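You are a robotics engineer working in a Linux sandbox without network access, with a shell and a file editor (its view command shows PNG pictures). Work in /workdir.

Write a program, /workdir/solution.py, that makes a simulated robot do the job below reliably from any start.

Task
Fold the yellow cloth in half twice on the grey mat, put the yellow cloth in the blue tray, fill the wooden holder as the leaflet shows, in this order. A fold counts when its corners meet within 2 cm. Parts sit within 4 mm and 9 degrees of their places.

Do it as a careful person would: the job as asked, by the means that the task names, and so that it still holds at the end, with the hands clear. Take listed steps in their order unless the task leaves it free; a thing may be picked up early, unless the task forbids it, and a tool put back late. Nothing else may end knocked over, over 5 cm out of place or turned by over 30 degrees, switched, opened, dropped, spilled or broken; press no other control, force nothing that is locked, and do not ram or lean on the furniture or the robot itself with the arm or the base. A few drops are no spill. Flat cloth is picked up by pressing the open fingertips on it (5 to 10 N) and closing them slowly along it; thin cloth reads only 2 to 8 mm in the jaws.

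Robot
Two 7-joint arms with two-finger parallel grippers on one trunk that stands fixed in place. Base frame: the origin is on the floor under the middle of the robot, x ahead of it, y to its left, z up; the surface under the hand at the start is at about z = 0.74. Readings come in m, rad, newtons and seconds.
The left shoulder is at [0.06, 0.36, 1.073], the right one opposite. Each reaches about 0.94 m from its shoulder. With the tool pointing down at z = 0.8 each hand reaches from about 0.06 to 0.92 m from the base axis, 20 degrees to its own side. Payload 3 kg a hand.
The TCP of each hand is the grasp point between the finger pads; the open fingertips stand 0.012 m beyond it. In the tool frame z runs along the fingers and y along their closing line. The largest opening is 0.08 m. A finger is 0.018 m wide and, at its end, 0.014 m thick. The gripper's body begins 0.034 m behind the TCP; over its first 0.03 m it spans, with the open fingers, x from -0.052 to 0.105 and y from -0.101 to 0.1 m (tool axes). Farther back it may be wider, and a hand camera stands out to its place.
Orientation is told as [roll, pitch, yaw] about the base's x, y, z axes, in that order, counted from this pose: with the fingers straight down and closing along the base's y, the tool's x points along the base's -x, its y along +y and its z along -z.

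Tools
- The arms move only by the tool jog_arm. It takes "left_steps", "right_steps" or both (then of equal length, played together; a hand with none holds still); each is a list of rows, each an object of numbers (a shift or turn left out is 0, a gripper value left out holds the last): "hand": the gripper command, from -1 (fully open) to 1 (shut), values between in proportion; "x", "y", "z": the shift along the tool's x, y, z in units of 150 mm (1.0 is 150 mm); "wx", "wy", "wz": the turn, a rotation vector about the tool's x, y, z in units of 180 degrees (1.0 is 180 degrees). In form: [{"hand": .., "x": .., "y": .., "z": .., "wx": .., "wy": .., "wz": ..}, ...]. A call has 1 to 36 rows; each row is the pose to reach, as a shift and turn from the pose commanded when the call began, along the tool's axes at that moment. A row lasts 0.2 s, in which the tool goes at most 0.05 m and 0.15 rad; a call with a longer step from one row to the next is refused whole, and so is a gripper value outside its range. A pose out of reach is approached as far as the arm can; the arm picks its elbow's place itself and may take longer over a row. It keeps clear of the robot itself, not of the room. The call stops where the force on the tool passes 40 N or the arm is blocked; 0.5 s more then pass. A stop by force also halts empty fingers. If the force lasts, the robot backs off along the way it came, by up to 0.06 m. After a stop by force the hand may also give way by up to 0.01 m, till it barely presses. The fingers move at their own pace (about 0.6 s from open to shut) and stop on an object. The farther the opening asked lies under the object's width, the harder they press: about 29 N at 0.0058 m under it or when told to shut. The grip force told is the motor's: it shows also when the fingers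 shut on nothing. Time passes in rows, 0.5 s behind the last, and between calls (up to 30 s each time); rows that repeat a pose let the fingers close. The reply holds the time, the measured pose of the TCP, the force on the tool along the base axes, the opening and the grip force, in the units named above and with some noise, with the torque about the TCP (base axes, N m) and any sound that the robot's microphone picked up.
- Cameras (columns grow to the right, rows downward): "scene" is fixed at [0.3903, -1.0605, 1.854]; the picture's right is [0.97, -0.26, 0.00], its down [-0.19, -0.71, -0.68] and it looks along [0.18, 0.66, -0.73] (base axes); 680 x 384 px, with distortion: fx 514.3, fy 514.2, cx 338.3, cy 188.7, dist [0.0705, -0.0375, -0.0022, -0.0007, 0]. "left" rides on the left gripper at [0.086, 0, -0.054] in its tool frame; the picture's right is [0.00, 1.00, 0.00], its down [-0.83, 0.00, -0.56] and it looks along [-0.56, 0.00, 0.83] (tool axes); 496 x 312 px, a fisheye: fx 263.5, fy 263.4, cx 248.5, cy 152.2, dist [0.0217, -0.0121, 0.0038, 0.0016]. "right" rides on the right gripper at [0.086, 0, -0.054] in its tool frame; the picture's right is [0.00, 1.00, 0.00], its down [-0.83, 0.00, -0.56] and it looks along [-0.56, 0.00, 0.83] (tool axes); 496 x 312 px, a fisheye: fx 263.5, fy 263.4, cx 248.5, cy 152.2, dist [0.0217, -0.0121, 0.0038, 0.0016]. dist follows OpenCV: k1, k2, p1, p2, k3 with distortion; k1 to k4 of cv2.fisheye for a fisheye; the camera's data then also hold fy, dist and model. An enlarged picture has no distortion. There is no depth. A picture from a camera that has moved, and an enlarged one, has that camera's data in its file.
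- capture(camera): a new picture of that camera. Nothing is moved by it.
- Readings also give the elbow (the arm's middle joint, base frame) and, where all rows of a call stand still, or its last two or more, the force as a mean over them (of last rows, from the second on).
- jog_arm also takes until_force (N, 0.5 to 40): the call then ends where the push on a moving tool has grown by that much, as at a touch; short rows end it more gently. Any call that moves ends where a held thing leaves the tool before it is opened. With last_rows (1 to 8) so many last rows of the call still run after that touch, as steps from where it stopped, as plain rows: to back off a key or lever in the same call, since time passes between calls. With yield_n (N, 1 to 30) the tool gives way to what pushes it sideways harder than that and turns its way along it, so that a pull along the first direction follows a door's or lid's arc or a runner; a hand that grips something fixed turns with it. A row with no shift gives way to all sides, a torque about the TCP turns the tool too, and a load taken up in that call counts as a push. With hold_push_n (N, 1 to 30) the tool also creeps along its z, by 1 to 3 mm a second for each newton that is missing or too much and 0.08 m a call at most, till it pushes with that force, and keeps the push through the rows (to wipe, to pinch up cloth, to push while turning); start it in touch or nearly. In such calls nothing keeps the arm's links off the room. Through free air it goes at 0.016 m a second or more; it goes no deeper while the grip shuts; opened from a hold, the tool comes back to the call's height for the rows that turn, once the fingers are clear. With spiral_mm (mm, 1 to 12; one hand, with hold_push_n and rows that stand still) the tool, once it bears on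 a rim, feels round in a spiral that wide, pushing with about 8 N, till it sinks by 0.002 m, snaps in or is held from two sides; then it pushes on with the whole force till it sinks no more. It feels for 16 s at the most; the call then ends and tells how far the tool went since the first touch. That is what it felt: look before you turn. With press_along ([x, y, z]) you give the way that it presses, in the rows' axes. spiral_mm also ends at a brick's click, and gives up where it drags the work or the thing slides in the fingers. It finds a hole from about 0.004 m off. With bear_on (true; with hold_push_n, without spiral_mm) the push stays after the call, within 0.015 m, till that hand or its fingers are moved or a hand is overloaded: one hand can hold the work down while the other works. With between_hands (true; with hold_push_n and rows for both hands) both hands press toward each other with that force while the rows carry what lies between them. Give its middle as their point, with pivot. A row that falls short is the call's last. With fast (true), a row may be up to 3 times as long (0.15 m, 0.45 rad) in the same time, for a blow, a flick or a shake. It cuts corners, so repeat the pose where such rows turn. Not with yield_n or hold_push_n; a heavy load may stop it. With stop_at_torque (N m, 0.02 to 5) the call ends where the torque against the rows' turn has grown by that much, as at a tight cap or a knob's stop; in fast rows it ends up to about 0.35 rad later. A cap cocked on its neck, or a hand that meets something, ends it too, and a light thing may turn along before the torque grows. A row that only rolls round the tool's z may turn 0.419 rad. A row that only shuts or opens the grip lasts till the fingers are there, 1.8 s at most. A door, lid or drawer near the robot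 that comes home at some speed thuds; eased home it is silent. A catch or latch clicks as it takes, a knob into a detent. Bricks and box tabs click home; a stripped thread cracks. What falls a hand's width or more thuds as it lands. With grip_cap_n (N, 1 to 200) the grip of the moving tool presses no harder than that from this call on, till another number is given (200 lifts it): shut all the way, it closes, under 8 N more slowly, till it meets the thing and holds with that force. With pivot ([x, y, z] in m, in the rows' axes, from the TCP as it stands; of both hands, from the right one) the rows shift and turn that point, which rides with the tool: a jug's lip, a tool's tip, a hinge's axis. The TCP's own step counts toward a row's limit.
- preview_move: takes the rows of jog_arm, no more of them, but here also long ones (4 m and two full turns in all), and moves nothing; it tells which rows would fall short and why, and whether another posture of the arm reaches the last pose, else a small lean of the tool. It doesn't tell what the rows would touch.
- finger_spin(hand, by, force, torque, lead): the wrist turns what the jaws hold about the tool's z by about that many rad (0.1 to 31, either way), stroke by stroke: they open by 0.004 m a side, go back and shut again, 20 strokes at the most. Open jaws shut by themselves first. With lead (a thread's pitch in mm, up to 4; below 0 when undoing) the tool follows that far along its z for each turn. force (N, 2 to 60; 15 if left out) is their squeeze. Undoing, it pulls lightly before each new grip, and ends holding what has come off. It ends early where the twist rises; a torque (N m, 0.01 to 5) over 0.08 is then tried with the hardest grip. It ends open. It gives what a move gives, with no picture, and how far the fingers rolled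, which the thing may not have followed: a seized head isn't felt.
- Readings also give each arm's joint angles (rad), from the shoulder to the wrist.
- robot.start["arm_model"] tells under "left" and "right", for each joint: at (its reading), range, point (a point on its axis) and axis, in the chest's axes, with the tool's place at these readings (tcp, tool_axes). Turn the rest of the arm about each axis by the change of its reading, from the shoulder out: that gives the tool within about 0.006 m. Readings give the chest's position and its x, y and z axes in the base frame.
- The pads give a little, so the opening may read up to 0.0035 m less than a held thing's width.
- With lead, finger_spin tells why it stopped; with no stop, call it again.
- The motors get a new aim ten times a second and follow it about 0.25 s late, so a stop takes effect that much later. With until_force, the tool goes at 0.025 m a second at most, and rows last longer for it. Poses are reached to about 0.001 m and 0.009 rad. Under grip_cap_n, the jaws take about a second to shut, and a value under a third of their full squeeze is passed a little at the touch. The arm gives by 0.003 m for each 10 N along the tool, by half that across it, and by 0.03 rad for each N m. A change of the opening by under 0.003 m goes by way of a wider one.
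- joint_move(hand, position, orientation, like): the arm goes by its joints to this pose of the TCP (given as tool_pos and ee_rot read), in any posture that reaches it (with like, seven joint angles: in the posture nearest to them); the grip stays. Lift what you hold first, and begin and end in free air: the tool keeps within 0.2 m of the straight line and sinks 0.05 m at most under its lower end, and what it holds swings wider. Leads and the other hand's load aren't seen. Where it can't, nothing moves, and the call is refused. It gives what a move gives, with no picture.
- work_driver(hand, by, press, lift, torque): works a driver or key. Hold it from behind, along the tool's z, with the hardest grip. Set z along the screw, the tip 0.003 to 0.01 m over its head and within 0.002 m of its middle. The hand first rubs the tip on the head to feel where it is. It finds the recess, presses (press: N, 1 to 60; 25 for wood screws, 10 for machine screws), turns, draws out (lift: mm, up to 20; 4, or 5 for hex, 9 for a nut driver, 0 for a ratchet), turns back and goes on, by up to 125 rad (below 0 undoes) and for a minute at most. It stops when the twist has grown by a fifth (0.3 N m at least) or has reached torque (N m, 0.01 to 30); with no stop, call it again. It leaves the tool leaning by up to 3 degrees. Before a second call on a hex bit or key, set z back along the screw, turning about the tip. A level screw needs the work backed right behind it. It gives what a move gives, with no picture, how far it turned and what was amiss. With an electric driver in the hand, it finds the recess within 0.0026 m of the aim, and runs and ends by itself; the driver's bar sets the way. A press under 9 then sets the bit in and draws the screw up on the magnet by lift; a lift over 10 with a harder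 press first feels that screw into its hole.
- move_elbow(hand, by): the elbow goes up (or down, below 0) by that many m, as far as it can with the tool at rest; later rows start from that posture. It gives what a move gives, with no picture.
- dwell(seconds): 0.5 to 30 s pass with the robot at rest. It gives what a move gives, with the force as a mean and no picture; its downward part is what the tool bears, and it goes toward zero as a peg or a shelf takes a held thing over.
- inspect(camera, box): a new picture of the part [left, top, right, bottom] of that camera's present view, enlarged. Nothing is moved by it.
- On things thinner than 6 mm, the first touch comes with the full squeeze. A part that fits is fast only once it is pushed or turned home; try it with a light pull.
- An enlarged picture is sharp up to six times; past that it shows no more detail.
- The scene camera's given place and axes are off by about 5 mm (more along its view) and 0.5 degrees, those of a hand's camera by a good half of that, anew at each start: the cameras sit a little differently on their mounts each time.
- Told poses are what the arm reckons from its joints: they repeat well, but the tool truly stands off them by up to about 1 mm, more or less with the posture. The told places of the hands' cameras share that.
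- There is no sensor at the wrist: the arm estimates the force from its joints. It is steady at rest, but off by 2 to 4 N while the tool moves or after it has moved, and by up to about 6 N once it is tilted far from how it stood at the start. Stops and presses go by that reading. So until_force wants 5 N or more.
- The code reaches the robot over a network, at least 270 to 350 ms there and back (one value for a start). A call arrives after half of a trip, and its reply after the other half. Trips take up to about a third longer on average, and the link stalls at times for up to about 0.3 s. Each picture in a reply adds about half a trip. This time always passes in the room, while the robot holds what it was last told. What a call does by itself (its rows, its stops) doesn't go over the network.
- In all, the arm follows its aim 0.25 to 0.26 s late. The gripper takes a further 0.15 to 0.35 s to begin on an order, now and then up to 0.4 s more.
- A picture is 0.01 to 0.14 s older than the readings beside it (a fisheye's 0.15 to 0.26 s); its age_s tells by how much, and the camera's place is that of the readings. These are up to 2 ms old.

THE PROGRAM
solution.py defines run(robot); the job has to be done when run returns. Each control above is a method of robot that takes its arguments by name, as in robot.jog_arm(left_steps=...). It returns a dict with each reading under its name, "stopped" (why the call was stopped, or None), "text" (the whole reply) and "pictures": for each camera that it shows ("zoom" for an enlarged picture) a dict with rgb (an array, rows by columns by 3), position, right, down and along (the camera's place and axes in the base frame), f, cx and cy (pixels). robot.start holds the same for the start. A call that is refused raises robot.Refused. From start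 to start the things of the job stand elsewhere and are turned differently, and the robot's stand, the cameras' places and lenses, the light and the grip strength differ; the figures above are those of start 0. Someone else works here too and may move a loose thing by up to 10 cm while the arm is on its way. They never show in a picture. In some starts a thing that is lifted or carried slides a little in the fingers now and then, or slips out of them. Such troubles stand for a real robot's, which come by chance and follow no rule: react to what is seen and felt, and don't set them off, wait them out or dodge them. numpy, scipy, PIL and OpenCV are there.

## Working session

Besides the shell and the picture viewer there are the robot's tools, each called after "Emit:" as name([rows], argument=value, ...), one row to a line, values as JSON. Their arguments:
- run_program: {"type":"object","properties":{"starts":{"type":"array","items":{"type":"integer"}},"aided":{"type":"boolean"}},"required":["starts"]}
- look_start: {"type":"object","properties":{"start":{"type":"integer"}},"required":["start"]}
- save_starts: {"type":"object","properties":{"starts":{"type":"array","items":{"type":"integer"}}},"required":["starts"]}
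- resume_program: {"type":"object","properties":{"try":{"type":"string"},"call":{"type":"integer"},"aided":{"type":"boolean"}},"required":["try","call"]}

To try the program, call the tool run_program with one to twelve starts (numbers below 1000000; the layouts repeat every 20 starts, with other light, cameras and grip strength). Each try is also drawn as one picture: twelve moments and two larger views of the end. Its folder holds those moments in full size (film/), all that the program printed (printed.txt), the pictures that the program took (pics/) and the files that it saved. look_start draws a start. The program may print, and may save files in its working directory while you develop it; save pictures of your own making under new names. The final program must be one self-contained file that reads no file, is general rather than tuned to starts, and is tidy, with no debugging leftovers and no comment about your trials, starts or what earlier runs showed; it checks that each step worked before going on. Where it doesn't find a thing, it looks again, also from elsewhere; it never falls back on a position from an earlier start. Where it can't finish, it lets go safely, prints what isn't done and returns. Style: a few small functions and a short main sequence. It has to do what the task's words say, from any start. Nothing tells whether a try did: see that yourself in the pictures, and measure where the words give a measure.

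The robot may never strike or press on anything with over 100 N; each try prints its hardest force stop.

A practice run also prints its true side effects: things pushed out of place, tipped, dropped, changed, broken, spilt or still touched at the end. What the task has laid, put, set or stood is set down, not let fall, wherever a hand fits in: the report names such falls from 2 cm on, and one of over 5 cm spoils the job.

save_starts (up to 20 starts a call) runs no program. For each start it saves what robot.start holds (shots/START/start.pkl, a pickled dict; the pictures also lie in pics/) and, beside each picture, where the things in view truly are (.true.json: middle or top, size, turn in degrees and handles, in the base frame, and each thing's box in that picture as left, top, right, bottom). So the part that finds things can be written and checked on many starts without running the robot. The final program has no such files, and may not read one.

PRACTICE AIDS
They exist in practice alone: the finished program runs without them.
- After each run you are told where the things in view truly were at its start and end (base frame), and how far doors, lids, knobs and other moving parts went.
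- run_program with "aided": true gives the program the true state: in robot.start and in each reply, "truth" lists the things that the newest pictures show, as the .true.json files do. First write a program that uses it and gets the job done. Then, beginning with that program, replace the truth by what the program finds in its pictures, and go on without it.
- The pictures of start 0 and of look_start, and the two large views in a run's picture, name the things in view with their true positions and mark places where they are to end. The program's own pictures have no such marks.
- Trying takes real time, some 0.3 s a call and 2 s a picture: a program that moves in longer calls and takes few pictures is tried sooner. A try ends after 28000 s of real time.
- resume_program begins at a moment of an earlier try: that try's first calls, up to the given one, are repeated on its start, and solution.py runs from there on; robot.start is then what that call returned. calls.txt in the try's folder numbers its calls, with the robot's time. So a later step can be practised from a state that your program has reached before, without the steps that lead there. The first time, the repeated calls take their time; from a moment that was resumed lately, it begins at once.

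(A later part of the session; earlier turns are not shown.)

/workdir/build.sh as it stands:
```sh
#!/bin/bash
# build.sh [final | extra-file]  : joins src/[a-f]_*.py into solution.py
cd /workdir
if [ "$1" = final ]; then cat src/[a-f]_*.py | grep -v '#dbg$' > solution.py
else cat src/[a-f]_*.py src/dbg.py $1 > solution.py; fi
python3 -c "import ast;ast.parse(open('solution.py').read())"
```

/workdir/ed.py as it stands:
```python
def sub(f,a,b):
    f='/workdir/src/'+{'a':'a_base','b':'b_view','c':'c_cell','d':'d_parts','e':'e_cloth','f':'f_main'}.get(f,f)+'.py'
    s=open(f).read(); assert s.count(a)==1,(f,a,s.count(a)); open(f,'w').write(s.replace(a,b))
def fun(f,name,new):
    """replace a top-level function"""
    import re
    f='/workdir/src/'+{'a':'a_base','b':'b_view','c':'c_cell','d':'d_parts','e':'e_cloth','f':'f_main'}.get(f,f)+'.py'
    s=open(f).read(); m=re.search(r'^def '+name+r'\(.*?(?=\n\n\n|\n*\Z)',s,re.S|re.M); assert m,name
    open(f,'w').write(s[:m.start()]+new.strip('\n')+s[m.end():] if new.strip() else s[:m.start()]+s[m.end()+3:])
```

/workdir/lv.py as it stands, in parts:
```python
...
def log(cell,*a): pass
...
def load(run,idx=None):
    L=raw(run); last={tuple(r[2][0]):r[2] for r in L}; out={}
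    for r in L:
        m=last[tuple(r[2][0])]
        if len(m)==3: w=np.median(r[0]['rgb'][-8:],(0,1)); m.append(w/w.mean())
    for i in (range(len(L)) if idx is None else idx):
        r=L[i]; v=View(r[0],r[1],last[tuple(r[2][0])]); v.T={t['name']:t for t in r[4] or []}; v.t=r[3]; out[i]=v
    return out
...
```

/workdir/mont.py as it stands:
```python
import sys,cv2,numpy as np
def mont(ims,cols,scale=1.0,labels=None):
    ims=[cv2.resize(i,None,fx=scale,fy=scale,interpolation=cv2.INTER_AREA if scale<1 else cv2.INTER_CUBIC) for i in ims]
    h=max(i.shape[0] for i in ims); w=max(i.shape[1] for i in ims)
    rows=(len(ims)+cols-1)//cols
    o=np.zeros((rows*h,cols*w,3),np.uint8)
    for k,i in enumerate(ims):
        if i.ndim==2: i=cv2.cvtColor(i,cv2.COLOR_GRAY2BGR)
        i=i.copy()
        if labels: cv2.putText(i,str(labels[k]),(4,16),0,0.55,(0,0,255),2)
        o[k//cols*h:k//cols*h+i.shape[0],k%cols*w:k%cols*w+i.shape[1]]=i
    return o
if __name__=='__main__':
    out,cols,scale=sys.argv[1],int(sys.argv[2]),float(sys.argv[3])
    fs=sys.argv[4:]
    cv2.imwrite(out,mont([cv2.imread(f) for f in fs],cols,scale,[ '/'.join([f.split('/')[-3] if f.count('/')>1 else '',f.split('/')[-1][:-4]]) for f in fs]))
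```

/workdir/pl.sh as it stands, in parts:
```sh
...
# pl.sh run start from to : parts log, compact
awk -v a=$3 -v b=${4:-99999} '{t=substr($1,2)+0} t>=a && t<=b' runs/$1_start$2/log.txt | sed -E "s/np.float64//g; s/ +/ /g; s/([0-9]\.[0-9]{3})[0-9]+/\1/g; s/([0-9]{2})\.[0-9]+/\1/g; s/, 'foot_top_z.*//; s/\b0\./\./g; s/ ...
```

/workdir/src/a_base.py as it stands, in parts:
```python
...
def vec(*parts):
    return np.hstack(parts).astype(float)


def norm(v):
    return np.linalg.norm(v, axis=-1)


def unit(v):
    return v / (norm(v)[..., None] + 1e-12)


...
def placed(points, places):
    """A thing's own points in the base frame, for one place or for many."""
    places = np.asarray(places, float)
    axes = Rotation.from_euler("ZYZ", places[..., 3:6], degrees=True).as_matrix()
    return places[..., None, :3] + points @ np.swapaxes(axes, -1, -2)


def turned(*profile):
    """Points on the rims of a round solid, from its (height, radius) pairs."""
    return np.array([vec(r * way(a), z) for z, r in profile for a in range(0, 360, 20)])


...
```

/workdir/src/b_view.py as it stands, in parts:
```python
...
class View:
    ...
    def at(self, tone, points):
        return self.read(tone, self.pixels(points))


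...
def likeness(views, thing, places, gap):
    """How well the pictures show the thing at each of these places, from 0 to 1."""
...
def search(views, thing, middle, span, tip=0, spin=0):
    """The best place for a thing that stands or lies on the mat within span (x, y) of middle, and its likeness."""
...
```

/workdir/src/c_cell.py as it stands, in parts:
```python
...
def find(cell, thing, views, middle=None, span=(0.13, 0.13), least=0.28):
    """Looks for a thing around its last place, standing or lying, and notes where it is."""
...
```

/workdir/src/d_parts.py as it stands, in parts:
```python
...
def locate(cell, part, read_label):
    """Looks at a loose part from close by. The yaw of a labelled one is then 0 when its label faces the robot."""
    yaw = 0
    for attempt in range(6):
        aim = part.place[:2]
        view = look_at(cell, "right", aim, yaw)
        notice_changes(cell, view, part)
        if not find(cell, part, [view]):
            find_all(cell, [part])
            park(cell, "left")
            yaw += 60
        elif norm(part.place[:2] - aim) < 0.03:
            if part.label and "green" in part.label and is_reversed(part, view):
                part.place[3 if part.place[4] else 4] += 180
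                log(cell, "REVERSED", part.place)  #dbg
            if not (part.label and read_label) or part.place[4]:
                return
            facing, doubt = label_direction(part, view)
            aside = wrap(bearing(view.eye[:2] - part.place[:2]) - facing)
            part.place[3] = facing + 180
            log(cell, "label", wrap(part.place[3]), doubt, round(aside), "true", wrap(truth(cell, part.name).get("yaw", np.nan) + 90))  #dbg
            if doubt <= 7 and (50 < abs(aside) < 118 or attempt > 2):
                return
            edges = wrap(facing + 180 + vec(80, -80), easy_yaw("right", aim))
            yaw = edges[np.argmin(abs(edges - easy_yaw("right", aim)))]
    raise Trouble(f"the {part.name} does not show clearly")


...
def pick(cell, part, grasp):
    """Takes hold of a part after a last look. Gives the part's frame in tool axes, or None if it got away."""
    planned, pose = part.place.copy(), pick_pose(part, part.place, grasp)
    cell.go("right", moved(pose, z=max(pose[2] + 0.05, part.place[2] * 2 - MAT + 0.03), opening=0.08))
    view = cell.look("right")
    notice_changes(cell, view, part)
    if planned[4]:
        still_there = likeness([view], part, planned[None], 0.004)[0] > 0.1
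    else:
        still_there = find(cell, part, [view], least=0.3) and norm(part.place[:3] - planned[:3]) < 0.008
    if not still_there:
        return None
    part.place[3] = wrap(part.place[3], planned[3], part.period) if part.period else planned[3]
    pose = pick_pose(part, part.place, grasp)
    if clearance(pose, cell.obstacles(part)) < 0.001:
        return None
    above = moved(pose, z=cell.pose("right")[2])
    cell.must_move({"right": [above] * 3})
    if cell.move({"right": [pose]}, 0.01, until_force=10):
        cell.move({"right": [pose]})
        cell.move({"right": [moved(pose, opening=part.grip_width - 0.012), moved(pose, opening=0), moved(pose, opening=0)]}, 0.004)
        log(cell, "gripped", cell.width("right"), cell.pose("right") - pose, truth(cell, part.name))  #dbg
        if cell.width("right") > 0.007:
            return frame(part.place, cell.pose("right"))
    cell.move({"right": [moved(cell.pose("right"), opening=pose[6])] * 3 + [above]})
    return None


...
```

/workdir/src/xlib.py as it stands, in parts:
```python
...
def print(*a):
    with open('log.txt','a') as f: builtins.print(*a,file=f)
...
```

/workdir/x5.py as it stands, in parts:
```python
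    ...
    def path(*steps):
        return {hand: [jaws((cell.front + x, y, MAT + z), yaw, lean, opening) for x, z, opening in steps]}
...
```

```bash
cd /workdir && cat > t59.py <<'E'
from t57 import *
def prof(part,view,th=.2):
    zs=np.arange(-.02,.0201,.002); wall=turned(*((z,part.radius-.001) for z in zs))
    points, axis = (placed(wall * (k, k, 1), part.place) for k in (1, 0))
    g=view.at("green", points) * ((unit(points - axis) * unit(view.eye - points)).sum(1) > th)
    return round(g.sum(),1), round(g@wall[:,2]/(g.sum()+.01)*1e3,1)
for d in sorted(glob.glob('runs/054_*')):
    run=os.path.basename(d); S=[(int(m[1]),m[2],m[3]) for l in open(d+'/log.txt') if (m:=re.search(r' v(\d+)\] seen finger cot jar \[(.*?)\] 0\.[3-9].*err (.*)',l)) and int(m[1])>5]
    V=load(run,[i for i,*_ in S]); last=None
    for i,p,e in S:
        jar.place=vec(([float(x) for x in p.split()]+[0])[:6]); t=V[i].T['finger cot jar']
        if t['tilt']>45 and t['centre']!=last: print(run[-4:],i,jar.place[3:5],prof(jar,V[i]),prof(jar,V[i],0),t['tilt'],e)
        last=t['centre'] if t['tilt']<100 else None
E
python3 t59.py | sed 's/np.float[0-9]*//g'; python3 lv.py 4 054/2440:12 054/2455:16 054/2442:15,16 054/2453:19 054/2455:12 054/2452:12 054/2446:8
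```

```text
2440 10 [270.1233  90.    ] ((54.6), (5.9)) ((54.6), (5.9)) 89 [-0.2  0.3]
2442 10 [300.48  90.  ] ((0.0), (0.0)) ((0.0), (0.0)) 89 [-0.2  0.1]
2442 14 [0. 0.] ((1.0), (4.1)) ((9.2), (-1.8)) 180 [-1.8 -0.6]
2442 15 [0. 0.] ((0.1), (1.4)) ((10.7), (-4.8)) 180 [-1.7 -1.4]
2442 16 [0. 0.] ((0.0), (0.0)) ((0.0), (0.0)) 180 [-0.  -1.9]
2443 18 [89.311 90.   ] ((0.0), (0.0)) ((0.0), (0.0)) 89 [ 0.9 -0.8]
2444 10 [293.1631  90.    ] ((29.0), (-4.5)) ((38.3), (-4.5)) 89 [-0.4  0.3]Traceback (most recent call last):
  File "/workdir/t59.py", line 11, in <module>
    jar.place=vec(([float(x) for x in p.split()]+[0])[:6]); t=V[i].T['finger cot jar']
                                                              ~~~~~~^^^^^^^^^^^^^^^^^^
KeyError: 'finger cot jar'
```

View /workdir/v/a.png

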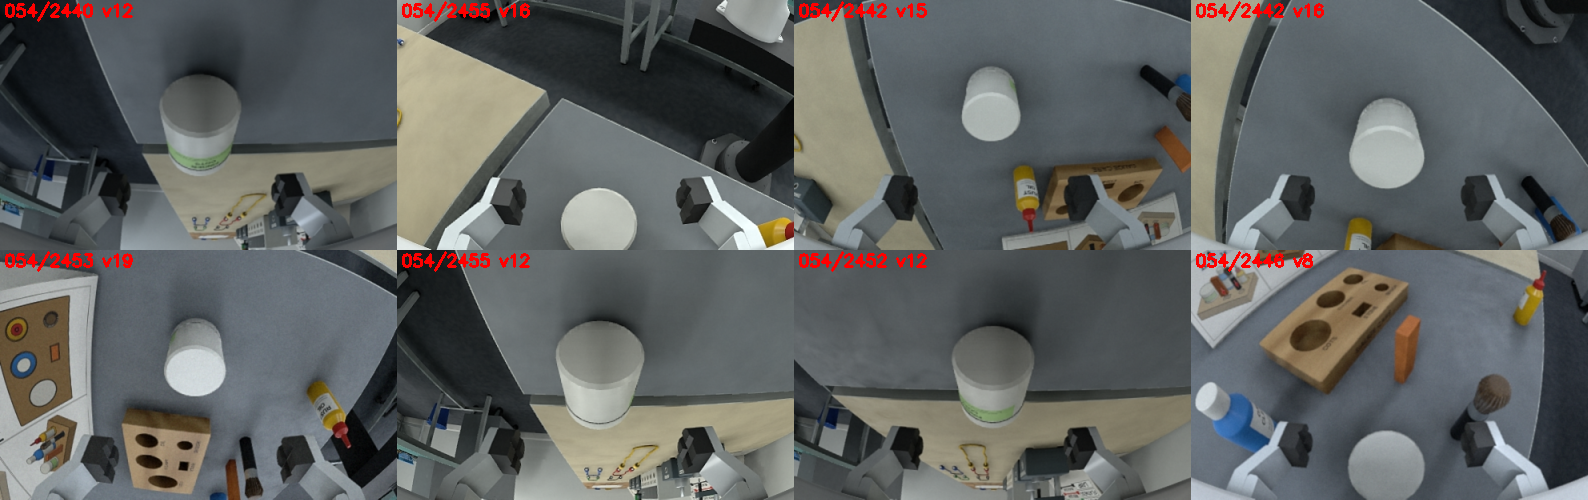

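```bash
cd /workdir && cat > p.py <<'E'
from ed import *
sub('d','''    if planned[4]:
        still_there = likeness([view], part, planned[None], 0.004)[0] > 0.1
    else:
        still_there = find(cell, part, [view], least=0.3) and norm(part.place[:3] - planned[:3]) < 0.008
    if not still_there:
        return None
''','''    if not planned[4] and not (find(cell, part, [view], least=0.3) and norm(part.place[:3] - planned[:3]) < 0.008):
        return None
''')
sub('d','50 < abs(aside) < 118','50 < abs(aside) < 98')
E
PYTHONPATH=. python3 p.py
sed -i "s/t=V\[i\].T\['finger cot jar'\]/t=V[i].T.get('finger cot jar',dict(tilt=0,centre=0))/" t59.py; python3 t59.py | sed 's/np.float[0-9]*//g' | awk '!s[$1 $3 $4 $(NF-2)]++ || NR<12' | head -30
grep -h "seen" runs/051_*/log.txt runs/054_*/log.txt | python3 -c "
import sys,re,collections,numpy as np
D=collections.defaultdict(list)
for l in sys.stdin:
    m=re.search(r' v(\d+)\] seen (.*?) \[(.*?)\] ([\d.]+) err \[(.*?)\]',l)
    if m and int(m[1])>5 and np.hypot(*map(float,m[5].split()))<5: D[m[2],float(m[3].split()[4])].append(float(m[4]))
for k,v in sorted(D.items()): print(k,len(v),np.percentile(v,[0,2,10,50]))
"
```

```text
2440 10 [270.1233  90.    ] ((54.6), (5.9)) ((54.6), (5.9)) 89 [-0.2  0.3]
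2442 10 [300.48  90.  ] ((0.0), (0.0)) ((0.0), (0.0)) 89 [-0.2  0.1]
2442 14 [0. 0.] ((1.0), (4.1)) ((9.2), (-1.8)) 180 [-1.8 -0.6]
2442 15 [0. 0.] ((0.1), (1.4)) ((10.7), (-4.8)) 180 [-1.7 -1.4]
2442 16 [0. 0.] ((0.0), (0.0)) ((0.0), (0.0)) 180 [-0.  -1.9]
2443 18 [89.311 90.   ] ((0.0), (0.0)) ((0.0), (0.0)) 89 [ 0.9 -0.8]
2444 10 [293.1631  90.    ] ((29.0), (-4.5)) ((38.3), (-4.5)) 89 [-0.4  0.3]
2444 19 [300.4236  90.    ] ((28.8), (-4.9)) ((38.0), (-4.8)) 89 [-0.4  1. ]
2448 10 [88.0197 90.    ] ((24.0), (-6.2)) ((24.0), (-6.2)) 89 [ 0.6 -0.1]
2452 10 [269.873  90.   ] ((70.1), (6.1)) ((70.1), (6.1)) 89 [ 0.2 -0.9]
2453 10 [270.4471  90.    ] ((0.0), (0.0)) ((4.5), (6.2)) 89 [-0.9  0.6]
2453 14 [270.1144  90.    ] ((0.0), (0.0)) ((3.4), (6.2)) 89 [-0.8  0.5]
2453 17 [0. 0.] ((0.0), (0.0)) ((0.0), (0.0)) 180 [-3.2 -0.6]
2453 20 [0. 0.] ((1.5), (2.2)) ((7.9), (2.4)) 180 [-2.7  2. ]
2455 10 [270.9845  90.    ] ((0.0), (0.0)) ((0.0), (0.0)) 89 [1.  0.1]
2455 14 [0. 0.] ((49.8), (-0.9)) ((59.2), (-1.4)) 180 [-1.9  0. ]
2455 15 [0. 0.] ((49.2), (-1.3)) ((57.2), (-1.5)) 180 [-1.6  0.5]
2455 29 [0. 0.] ((49.8), (-1.3)) ((56.9), (-1.8)) 180 [-1.4  1. ]
2457 10 [270.8447  90.    ] ((27.4), (5.9)) ((36.7), (5.9)) 89 [ 1.2 -1.3]
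2457 14 [0. 0.] ((19.8), (-2.0)) ((28.8), (-2.6)) 180 [-0.1 -0.9]
2457 15 [0. 0.] ((20.1), (-3.7)) ((30.5), (-4.8)) 180 [ 0.2 -1.4]
2457 18 [89.4599 90.    ] ((0.3), (4.9)) ((0.3), (4.9)) 89 [ 1.2 -1.4]
('blue tray', 0.0) 12 [0.53   0.5322 0.556  0.765 ]
('cleaner bottle', 0.0) 57 [0.2    0.2724 0.466  0.59  ]
('deburring stone', 0.0) 48 [0.79   0.7994 0.817  0.83  ]
('deburring stone', 90.0) 3 [0.63   0.6348 0.654  0.75  ]
('dusting brush', 0.0) 47 [0.11   0.1192 0.164  0.54  ]
('dusting brush', 90.0) 2 [0.46  0.461 0.465 0.485]
('finger cot jar', 0.0) 115 [0.16   0.1656 0.53   0.6   ]
('finger cot jar', 90.0) 29 [0.35 0.35 0.42 0.43]
('oil bottle', 0.0) 55 [0.02   0.0208 0.488  0.65  ]
('wooden holder', 0.0) 90 [0.49   0.5078 0.57   0.79  ]
```

```bash
cd /workdir && ./build.sh x11.py
```

```text
(no output)
```

Emit:
run_program(starts=[2440,2442,2446,2450,2453,2455], aided=true)

```text
start 2440: the program crashed; ended at 401 s after 202 calls; force stops 0; side effects: none; picture: runs/055_start2440/film.png
truly, at the start (base frame, m): yellow cloth middle [0.63, 0.098, 0.755], its own corners [[0.652, 0.12, 0.741], [0.682, 0.06, 0.741], [0.52, 0.056, 0.741], [0.588, 0.225, 0.743]], 27% lying open; grey mat top [0.78, 0.045, 0.74], turned -90.0 degrees; cloth tray top [0.591, 0.393, 0.744], turned -106.0 degrees; finger cot jar middle [0.632, -0.468, 0.769], turned -78.0 degrees; cleaner bottle middle [0.516, -0.148, 0.79], turned -97.0 degrees; oil bottle middle [0.49, -0.287, 0.787], turned -133.0 degrees; dusting brush middle [0.547, -0.328, 0.787], turned -91.0 degrees; deburring stone middle [0.575, -0.149, 0.777], turned -40.0 degrees; wooden holder middle [0.705, -0.285, 0.754], turned -90.0 degrees; blue tray middle [0.591, 0.393, 0.754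], turned -106.0 degrees
truly, at the end (base frame, m): yellow cloth middle [0.63, 0.098, 0.755], its own corners [[0.652, 0.12, 0.741], [0.682, 0.06, 0.741], [0.52, 0.056, 0.741], [0.588, 0.225, 0.743]], 27% lying open; grey mat top [0.78, 0.045, 0.74], turned -90.0 degrees; cloth tray top [0.591, 0.393, 0.744], turned -106.0 degrees; finger cot jar middle [0.69, -0.534, 0.764], turned -60.0 degrees; cleaner bottle middle [0.516, -0.148, 0.79], turned -97.0 degrees; oil bottle middle [0.49, -0.287, 0.787], turned -133.0 degrees; dusting brush middle [0.547, -0.328, 0.787], turned -91.0 degrees; deburring stone middle [0.575, -0.149, 0.777], turned -40.0 degrees; wooden holder middle [0.705, -0.285, 0.754], turned -90.0 degrees; leaflet middle [0.964, -0.347, 0.873], turned -80.0 degrees; blue tray middle [0.591, 0.393, 0.754], turned -106.0 degrees; thickness head middle [0.76, -0.88, 0.815], turned -90.0 degrees
Traceback (most recent call last):
  File "solution.py", line 1608, in run
    persist(cell, 10, "jar", seat_part, part); log(cell, "DONE", truth(cell, part.name))
    ~~~~~~~^^^^^^^^^^^^^^^^^^^^^^^^^^^^^^^^^^
  File "solution.py", line 1526, in persist
    raise Trouble(failure)
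<run_path>.Trouble: jar

start 2442: the program crashed; ended at 424 s after 203 calls; force stops 0; side effects: none; picture: runs/055_start2442/film.png
truly, at the start (base frame, m): yellow cloth middle [0.775, 0.117, 0.758], its own corners [[0.789, 0.141, 0.745], [0.832, 0.084, 0.741], [0.676, 0.083, 0.741], [0.699, 0.249, 0.742]], 34% lying open; grey mat top [0.93, 0.095, 0.74], turned -90.0 degrees; cloth tray top [0.784, 0.411, 0.744], turned -67.0 degrees; finger cot jar middle [0.678, -0.413, 0.769], turned 155.0 degrees; cleaner bottle middle [0.667, -0.159, 0.79], turned 149.0 degrees; oil bottle middle [0.81, -0.373, 0.787], turned -108.0 degrees; dusting brush middle [0.653, -0.237, 0.787], turned -105.0 degrees; deburring stone middle [0.745, -0.16, 0.777], turned -38.0 degrees; wooden holder middle [0.855, -0.235, 0.754], turned -90.0 degrees
truly, at the end (base frame, m): 
Traceback (most recent call last):
  File "solution.py", line 1608, in run
    persist(cell, 10, "jar", seat_part, part); log(cell, "DONE", truth(cell, part.name))
    ~~~~~~~^^^^^^^^^^^^^^^^^^^^^^^^^^^^^^^^^^
  File "solution.py", line 1526, in persist
    raise Trouble(failure)
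<run_path>.Trouble: jar

start 2446: the program ran to its end; ended at 127 s after 66 calls; force stops 0; side effects: none; picture: runs/055_start2446/film.png
truly, at the start (base frame, m): yellow cloth middle [0.64, 0.078, 0.758], its own corners [[0.64, 0.116, 0.741], [0.697, 0.065, 0.741], [0.604, -0.036, 0.741], [0.52, 0.16, 0.741]], 31% lying open; grey mat top [0.78, 0.045, 0.74], turned -90.0 degrees; cloth tray top [0.605, 0.34, 0.744], turned -59.0 degrees; finger cot jar middle [0.555, -0.152, 0.769], turned 34.0 degrees; cleaner bottle middle [0.673, -0.115, 0.79], turned -2.0 degrees; oil bottle middle [0.476, -0.438, 0.787], turned 72.0 degrees; dusting brush middle [0.514, -0.22, 0.787], turned -96.0 degrees; deburring stone middle [0.593, -0.254, 0.777], turned -91.0 degrees; wooden holder middle [0.705, -0.285, 0.754], turned -90.0 degrees
truly, at the end (base frame, m): yellow cloth middle [0.64, 0.078, 0.758], its own corners [[0.64, 0.116, 0.741], [0.697, 0.065, 0.741], [0.604, -0.036, 0.741], [0.52, 0.16, 0.741]], 31% lying open; grey mat top [0.78, 0.045, 0.74], turned -90.0 degrees; cloth tray top [0.605, 0.34, 0.744], turned -59.0 degrees; finger cot jar middle [0.707, -0.234, 0.775], turned -91.0 degrees; cleaner bottle middle [0.673, -0.115, 0.79], turned -2.0 degrees; oil bottle middle [0.476, -0.438, 0.787], turned 72.0 degrees; dusting brush middle [0.514, -0.22, 0.787], turned -96.0 degrees; deburring stone middle [0.593, -0.254, 0.777], turned -91.0 degrees; wooden holder middle [0.705, -0.285, 0.754], turned -90.0 degrees; leaflet middle [0.965, -0.359, 0.873], turned -91.0 degrees; blue tray middle [0.605, 0.34, 0.754], turned -59.0 degrees

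start 2450: the program ran to its end; ended at 238 s after 116 calls; force stops 0; side effects: none; picture: runs/055_start2450/film.png
truly, at the start (base frame, m): yellow cloth middle [0.545, 0.014, 0.757], its own corners [[0.543, 0.035, 0.741], [0.598, 0.002, 0.741], [0.456, -0.066, 0.741], [0.435, 0.106, 0.741]], 31% lying open; grey mat top [0.73, 0.045, 0.74], turned -90.0 degrees; cloth tray top [0.653, 0.371, 0.744], turned -89.0 degrees; finger cot jar middle [0.489, -0.409, 0.769], turned -170.0 degrees; cleaner bottle middle [0.465, -0.264, 0.79], turned -43.0 degrees; oil bottle middle [0.421, -0.466, 0.787], turned 9.0 degrees; dusting brush middle [0.538, -0.341, 0.787], turned -114.0 degrees; deburring stone middle [0.567, -0.164, 0.777], turned -81.0 degrees; wooden holder middle [0.655, -0.285, 0.754], turned -90.0 degrees; leaflet middle [0.913, -0.302, 0.873], turned -98.0 degrees
truly, at the end (base frame, m): yellow cloth middle [0.545, 0.013, 0.756], its own corners [[0.543, 0.034, 0.741], [0.598, 0.002, 0.741], [0.456, -0.066, 0.741], [0.435, 0.106, 0.741]], 31% lying open; grey mat top [0.73, 0.045, 0.74], turned -90.0 degrees; cloth tray top [0.653, 0.371, 0.744], turned -89.0 degrees; finger cot jar middle [0.656, -0.233, 0.775], turned -92.0 degrees; cleaner bottle middle [0.465, -0.264, 0.79], turned -43.0 degrees; oil bottle middle [0.421, -0.466, 0.787], turned 9.0 degrees; dusting brush middle [0.659, -0.459, 0.787], turned -175.0 degrees; deburring stone middle [0.567, -0.164, 0.777], turned -81.0 degrees; wooden holder middle [0.655, -0.285, 0.754], turned -90.0 degrees; leaflet middle [0.913, -0.302, 0.873], turned -98.0 degrees; blue tray middle [0.653, 0.371, 0.754], turned -89.0 degrees

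start 2453: the program ran to its end; ended at 174 s after 82 calls; force stops 0; side effects: none; picture: runs/055_start2453/film.png
truly, at the start (base frame, m): yellow cloth middle [0.697, 0.046, 0.755], its own corners [[0.72, 0.073, 0.741], [0.754, 0.01, 0.741], [0.593, -0.029, 0.741], [0.623, 0.179, 0.741]], 35% lying open; grey mat top [0.88, 0.045, 0.74], turned -90.0 degrees; cloth tray top [0.738, 0.366, 0.744], turned -68.0 degrees; finger cot jar middle [0.614, -0.264, 0.769], turned 45.0 degrees; cleaner bottle middle [0.683, -0.125, 0.79], turned 150.0 degrees; oil bottle middle [0.623, -0.447, 0.787], turned 80.0 degrees; dusting brush middle [0.69, -0.34, 0.787], turned -122.0 degrees; deburring stone middle [0.694, -0.272, 0.777], turned -91.0 degrees; blue tray middle [0.738, 0.366, 0.754], turned -68.0 degrees
truly, at the end (base frame, m): yellow cloth middle [0.697, 0.046, 0.755], its own corners [[0.72, 0.073, 0.741], [0.754, 0.01, 0.741], [0.593, -0.029, 0.741], [0.623, 0.179, 0.741]], 35% lying open; grey mat top [0.88, 0.045, 0.74], turned -90.0 degrees; cloth tray top [0.738, 0.366, 0.744], turned -68.0 degrees; finger cot jar middle [0.805, -0.232, 0.775], turned -92.0 degrees; cleaner bottle middle [0.683, -0.125, 0.79], turned 150.0 degrees; oil bottle middle [0.623, -0.447, 0.787], turned 80.0 degrees; dusting brush middle [0.69, -0.34, 0.787], turned -122.0 degrees; deburring stone middle [0.694, -0.272, 0.777], turned -91.0 degrees; wooden holder middle [0.805, -0.285, 0.754], turned -90.0 degrees; leaflet middle [1.011, -0.351, 0.873], turned -99.0 degrees

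start 2455: the program ran to its end; ended at 228 s after 112 calls; force stops 0; side effects: none; picture: runs/055_start2455/film.png
truly, at the start (base frame, m): yellow cloth middle [0.681, 0.092, 0.758], its own corners [[0.69, 0.121, 0.741], [0.765, 0.07, 0.741], [0.619, -0.011, 0.741], [0.578, 0.2, 0.742]], 32% lying open; grey mat top [0.83, 0.045, 0.74], turned -90.0 degrees; cloth tray top [0.727, 0.331, 0.744], turned -121.0 degrees; finger cot jar middle [0.65, -0.524, 0.769], turned 171.0 degrees; cleaner bottle middle [0.683, -0.083, 0.79], turned -46.0 degrees; oil bottle middle [0.541, -0.344, 0.787], turned -150.0 degrees; dusting brush middle [0.525, -0.208, 0.787], turned -92.0 degrees; deburring stone middle [0.555, -0.129, 0.777], turned -72.0 degrees; wooden holder middle [0.755, -0.285, 0.754], turned -90.0 degrees
truly, at the end (base frame, m): yellow cloth middle [0.681, 0.092, 0.758], its own corners [[0.69, 0.121, 0.741], [0.765, 0.07, 0.741], [0.619, -0.011, 0.741], [0.578, 0.2, 0.742]], 32% lying open; grey mat top [0.83, 0.045, 0.74], turned -90.0 degrees; cloth tray top [0.727, 0.331, 0.744], turned -121.0 degrees; finger cot jar middle [0.753, -0.232, 0.775], turned -90.0 degrees; cleaner bottle middle [0.683, -0.083, 0.79], turned -46.0 degrees; oil bottle middle [0.541, -0.344, 0.787], turned -150.0 degrees; dusting brush middle [0.525, -0.208, 0.787], turned -92.0 degrees; deburring stone middle [0.555, -0.129, 0.777], turned -72.0 degrees; wooden holder middle [0.755, -0.285, 0.754], turned -90.0 degrees; leaflet middle [0.964, -0.257, 0.873], turned -81.0 degrees
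```

```bash
cd /workdir && for s in 2440 2442 2446 2450 2453 2455; do echo == $s; grep -v "seen\|edges\|in hand\|over rim\|lowered\|gripped\|SEATED" runs/055_start$s/log.txt | sed -E "s/ +/ /g; s/'foot_top_z.*//; s/(gripped|set down) .*\{/\1 {/; s/([0-9]\.[0-9]{3})[0-9]+/\1/g; s/finger cot //; s/(plan [^]]*\]).*/\1/" | cut -c1-120; done
```

```text
== 2440
[28 v7] plan jar 16.62 [ 180. -140. 0.01]
[51 v9] set down {'centre': [0.5, -0.525, 0.765], 'yaw': 180.0, 'tilt': 91, 
[59 v10] LAID {'centre': [0.498, -0.523, 0.765], 'yaw': 179.0, 'tilt': 89, 
[61 v11] plan jar 9.84 [180. -68. 0.048]
[89 v13] set down {'centre': [0.54, -0.485, 0.769], 'yaw': -48.0, 'tilt': 179, 
[97 v14] INVERTED {'centre': [0.54, -0.485, 0.769], 'yaw': -48.0, 'tilt': 180, 
[100 v15] label -179.0 51.0 180 true 42.0
[105 v16] label -144.0 2.0 -116 true 42.0
[113 v17] REVERSED [ 0.540 -0.483 0.769 0. 180. 0. ]
[113 v17] plan jar 14.68 [ 0. 112. 0.01]
[136 v19] set down {'centre': [0.69, -0.534, 0.765], 'yaw': -61.0, 'tilt': 90, 
[143 v20] plan jar 11.6 [ 0. 90. 0.023]
[166 v22] set down {'centre': [0.69, -0.534, 0.764], 'yaw': -60.0, 'tilt': 89, 
[173 v23] plan jar 11.6 [ 0. 90. 0.023]
[195 v25] set down {'centre': [0.69, -0.534, 0.764], 'yaw': -60.0, 'tilt': 89, 
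[202 v26] plan jar 11.6 [ 0. 90. 0.023]
[224 v28] set down {'centre': [0.691, -0.534, 0.764], 'yaw': -60.0, 'tilt': 89, 
[231 v29] plan jar 11.6 [ 0. 90. 0.023]
[253 v31] set down {'centre': [0.691, -0.534, 0.764], 'yaw': -60.0, 'tilt': 89, 
[259 v32] plan jar 11.6 [ 0. 90. 0.023]
[281 v34] set down {'centre': [0.692, -0.533, 0.764], 'yaw': -60.0, 'tilt': 89, 
[288 v35] plan jar 11.6 [ 0. 90. 0.023]
[310 v37] set down {'centre': [0.69, -0.534, 0.764], 'yaw': -60.0, 'tilt': 89, 
[316 v38] plan jar 11.6 [ 0. 90. 0.023]
[339 v40] set down {'centre': [0.69, -0.535, 0.764], 'yaw': -60.0, 'tilt': 89, 
[345 v41] plan jar 11.6 [ 0. 90. 0.023]
[367 v43] set down {'centre': [0.69, -0.533, 0.764], 'yaw': -59.0, 'tilt': 89, 
[374 v44] plan jar 11.6 [ 0. 90. 0.023]
[396 v46] set down {'centre': [0.69, -0.534, 0.764], 'yaw': -60.0, 'tilt': 89, 
== 2442
[29 v7] plan jar 16.63 [ 180. -140. 0.01]
[51 v9] set down {'centre': [0.682, -0.418, 0.765], 'yaw': 30.0, 'tilt': 90, 
[59 v10] LAID {'centre': [0.684, -0.416, 0.764], 'yaw': 30.0, 'tilt': 89, 
[61 v11] plan jar 12.28 [180. -68. 0.048]
[85 v13] set down {'centre': [0.683, -0.417, 0.771], 'yaw': -27.0, 'tilt': 173, 
[94 v14] INVERTED {'centre': [0.683, -0.414, 0.769], 'yaw': -27.0, 'tilt': 180, 
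[96 v15] label -115.0 3.0 114 true 63.0
[99 v16] REVERSED [ 0.680 -0.413 0.769 0. 180. 0. ]
[99 v16] plan jar 16.63 [ 180. -140. 0.01]
[121 v18] set down {'centre': [0.683, -0.418, 0.765], 'yaw': -151.0, 'tilt': 90, 
[129 v19] plan jar 8.2 [ 0. 40. 0.048]
[155 v21] set down {'centre': [0.682, -0.418, 0.77], 'yaw': -33.0, 'tilt': 178, 
[162 v22] label -118.0 2.0 117 true 57.0
[165 v23] REVERSED [ 0.678 -0.417 0.769 0. 180. 0. ]
[165 v23] plan jar 16.63 [ 180. -140. 0.01]
[188 v25] set down {'centre': [0.682, -0.418, 0.765], 'yaw': -149.0, 'tilt': 90, 
[195 v26] plan jar 8.19 [ 0. 40. 0.048]
[221 v28] set down {'centre': [0.683, -0.418, 0.769], 'yaw': -33.0, 'tilt': 179, 
[228 v29] label -120.0 2.0 119 true 57.0
[231 v30] REVERSED [ 0.680 -0.417 0.769 0. 180. 0. ]
[231 v30] plan jar 16.63 [ 180. -140. 0.01]
[254 v32] set down {'centre': [0.683, -0.418, 0.764], 'yaw': -150.0, 'tilt': 90, 
[262 v33] plan jar 8.19 [ 0. 40. 0.048]
[287 v35] set down {'centre': [0.682, -0.417, 0.769], 'yaw': -33.0, 'tilt': 179, 
[294 v36] label -116.0 2.0 115 true 57.0
[297 v37] REVERSED [ 0.679 -0.416 0.769 0. 180. 0. ]
[297 v37] plan jar 16.63 [ 180. -140. 0.01]
[320 v39] set down {'centre': [0.682, -0.418, 0.764], 'yaw': -150.0, 'tilt': 90, 
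[328 v40] plan jar 8.2 [ 0. 40. 0.048]
[354 v42] set down {'centre': [0.682, -0.417, 0.769], 'yaw': -34.0, 'tilt': 180, 
[360 v43] label -121.0 3.0 121 true 56.0
[364 v44] REVERSED [ 0.679 -0.416 0.769 0. 180. 0. ]
[364 v44] plan jar 16.63 [ 180. -140. 0.01]
[386 v46] set down {'centre': [0.682, -0.419, 0.765], 'yaw': -150.0, 'tilt': 90, 
[394 v47] plan jar 8.2 [ 0. 40. 0.048]
[420 v49] set down {'centre': [0.683, -0.419, 0.769], 'yaw': -33.0, 'tilt': 179, 
== 2446
[27 v7] plan jar 14.7 [ 0. 112. 0.01]
[53 v9] set down {'centre': [0.668, -0.52, 0.765], 'yaw': -60.0, 'tilt': 90, 
[59 v10] LAID {'centre': [0.668, -0.518, 0.765], 'yaw': -59.0, 'tilt': 89, 
[61 v11] plan jar 9.95 [180. -68. 0.048]
[86 v13] set down {'centre': [0.669, -0.487, 0.771], 'yaw': -174.0, 'tilt': 6, 
[94 v14] INVERTED {'centre': [0.67, -0.485, 0.769], 'yaw': -174.0, 'tilt': 0, 
[96 v15] label -83.0 1.0 83 true -84.0
[96 v15] plan jar 6.26 [90. 0. 0.05]
[126 v18] DONE {'centre': [0.707, -0.234, 0.775], 'yaw': -91.0, 'tilt': 0, 
== 2450
[29 v8] plan dusting brush 5.93 [90. 0. 0.064]
[50 v10] set down {'centre': [0.66, -0.459, 0.787], 'yaw': -175.0, 'tilt': 1, 
[56 v11] plan jar 16.51 [ 0. 112. 0.01]
[78 v13] set down {'centre': [0.55, -0.539, 0.765], 'yaw': 31.0, 'tilt': 90, 
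[85 v14] REVERSED [ 0.549 -0.539 0.765 481.264 90. 0. ]
[85 v14] LAID {'centre': [0.549, -0.54, 0.765], 'yaw': 33.0, 'tilt': 89, 
[88 v15] REVERSED [ 0.549 -0.54 0.765 480.505 90. 0. ]
[88 v15] plan jar 8.11 [ 0. 40. 0.048]
[115 v17] set down {'centre': [0.551, -0.488, 0.769], 'yaw': 115.0, 'tilt': 179, 
[123 v18] REVERSED [ 0.548 -0.489 0.769 0. 180. 0. ]
[123 v18] INVERTED {'centre': [0.55, -0.488, 0.769], 'yaw': 115.0, 'tilt': 180, 
[125 v19] REVERSED [ 0.548 -0.489 0.769 0. 180. 0. ]
[125 v19] plan jar 16.33 [ 0. 112. 0.01]
[154 v21] set down {'centre': [0.681, -0.098, 0.764], 'yaw': 62.0, 'tilt': 89, 
[164 v22] REVERSED [ 0.679 -0.098 0.765 511.195 90. 0. ]
[164 v22] plan jar 8.99 [ 0. 40. 0.048]
[197 v24] set down {'centre': [0.682, -0.098, 0.769], 'yaw': -56.0, 'tilt': 1, 
[204 v25] label 36.0 2.0 -36 true 34.0
[209 v26] label 35.0 1.0 81 true 34.0
[209 v26] plan jar 6.25 [45. 0. 0.05]
[238 v29] DONE {'centre': [0.656, -0.233, 0.775], 'yaw': -92.0, 'tilt': 0, 
== 2453
[29 v7] plan jar 19.83 [ 180. -140. 0.01]
[54 v9] set down {'centre': [0.744, -0.516, 0.765], 'yaw': 0.0, 'tilt': 90, 
[63 v10] LAID {'centre': [0.742, -0.516, 0.764], 'yaw': 1.0, 'tilt': 89, 
[66 v11] plan jar 11.74 [ 0. 90. 0.023]
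[90 v13] set down {'centre': [0.784, -0.527, 0.764], 'yaw': 0.0, 'tilt': 89, 
[98 v14] plan jar 10.04 [180. -68. 0.048]
[128 v16] set down {'centre': [0.735, -0.474, 0.772], 'yaw': 172.0, 'tilt': 7, 
[137 v17] INVERTED {'centre': [0.734, -0.47, 0.769], 'yaw': 172.0, 'tilt': 0, 
[140 v18] label -96.0 2.0 96 true -98.0
[140 v18] plan jar 6.36 [135. 0. 0.05]
[174 v21] DONE {'centre': [0.805, -0.232, 0.775], 'yaw': -92.0, 'tilt': 0, 
== 2455
[29 v7] plan jar 16.65 [ 180. -140. 0.01]
[52 v9] set down {'centre': [0.558, -0.523, 0.765], 'yaw': 0.0, 'tilt': 90, 
[61 v10] LAID {'centre': [0.56, -0.523, 0.764], 'yaw': 1.0, 'tilt': 89, 
[63 v11] plan jar 9.86 [180. -68. 0.048]
[91 v13] set down {'centre': [0.587, -0.482, 0.769], 'yaw': 75.0, 'tilt': 180, 
[99 v14] REVERSED [ 0.585 -0.481 0.769 0. 180. 0. ]
[99 v14] INVERTED {'centre': [0.587, -0.482, 0.769], 'yaw': 75.0, 'tilt': 180, 
[101 v15] REVERSED [ 0.586 -0.481 0.769 0. 180. 0. ]
[101 v15] plan jar 14.68 [ 0. 112. 0.01]
[123 v17] set down {'centre': [0.668, -0.522, 0.765], 'yaw': 120.0, 'tilt': 90, 
[130 v18] plan jar 11.6 [ 0. 90. 0.023]
[153 v20] set down {'centre': [0.567, -0.502, 0.764], 'yaw': 120.0, 'tilt': 89, 
[160 v21] plan jar 7.95 [ 0. 40. 0.048]
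[185 v23] set down {'centre': [0.587, -0.481, 0.769], 'yaw': 165.0, 'tilt': 1, 
[192 v24] label -102.0 2.0 104 true -105.0
[195 v25] label -104.0 2.0 84 true -105.0
[195 v25] plan jar 6.27 [90. 0. 0.05]
[227 v28] DONE {'centre': [0.753, -0.232, 0.775], 'yaw': -90.0, 'tilt': 0, 
```

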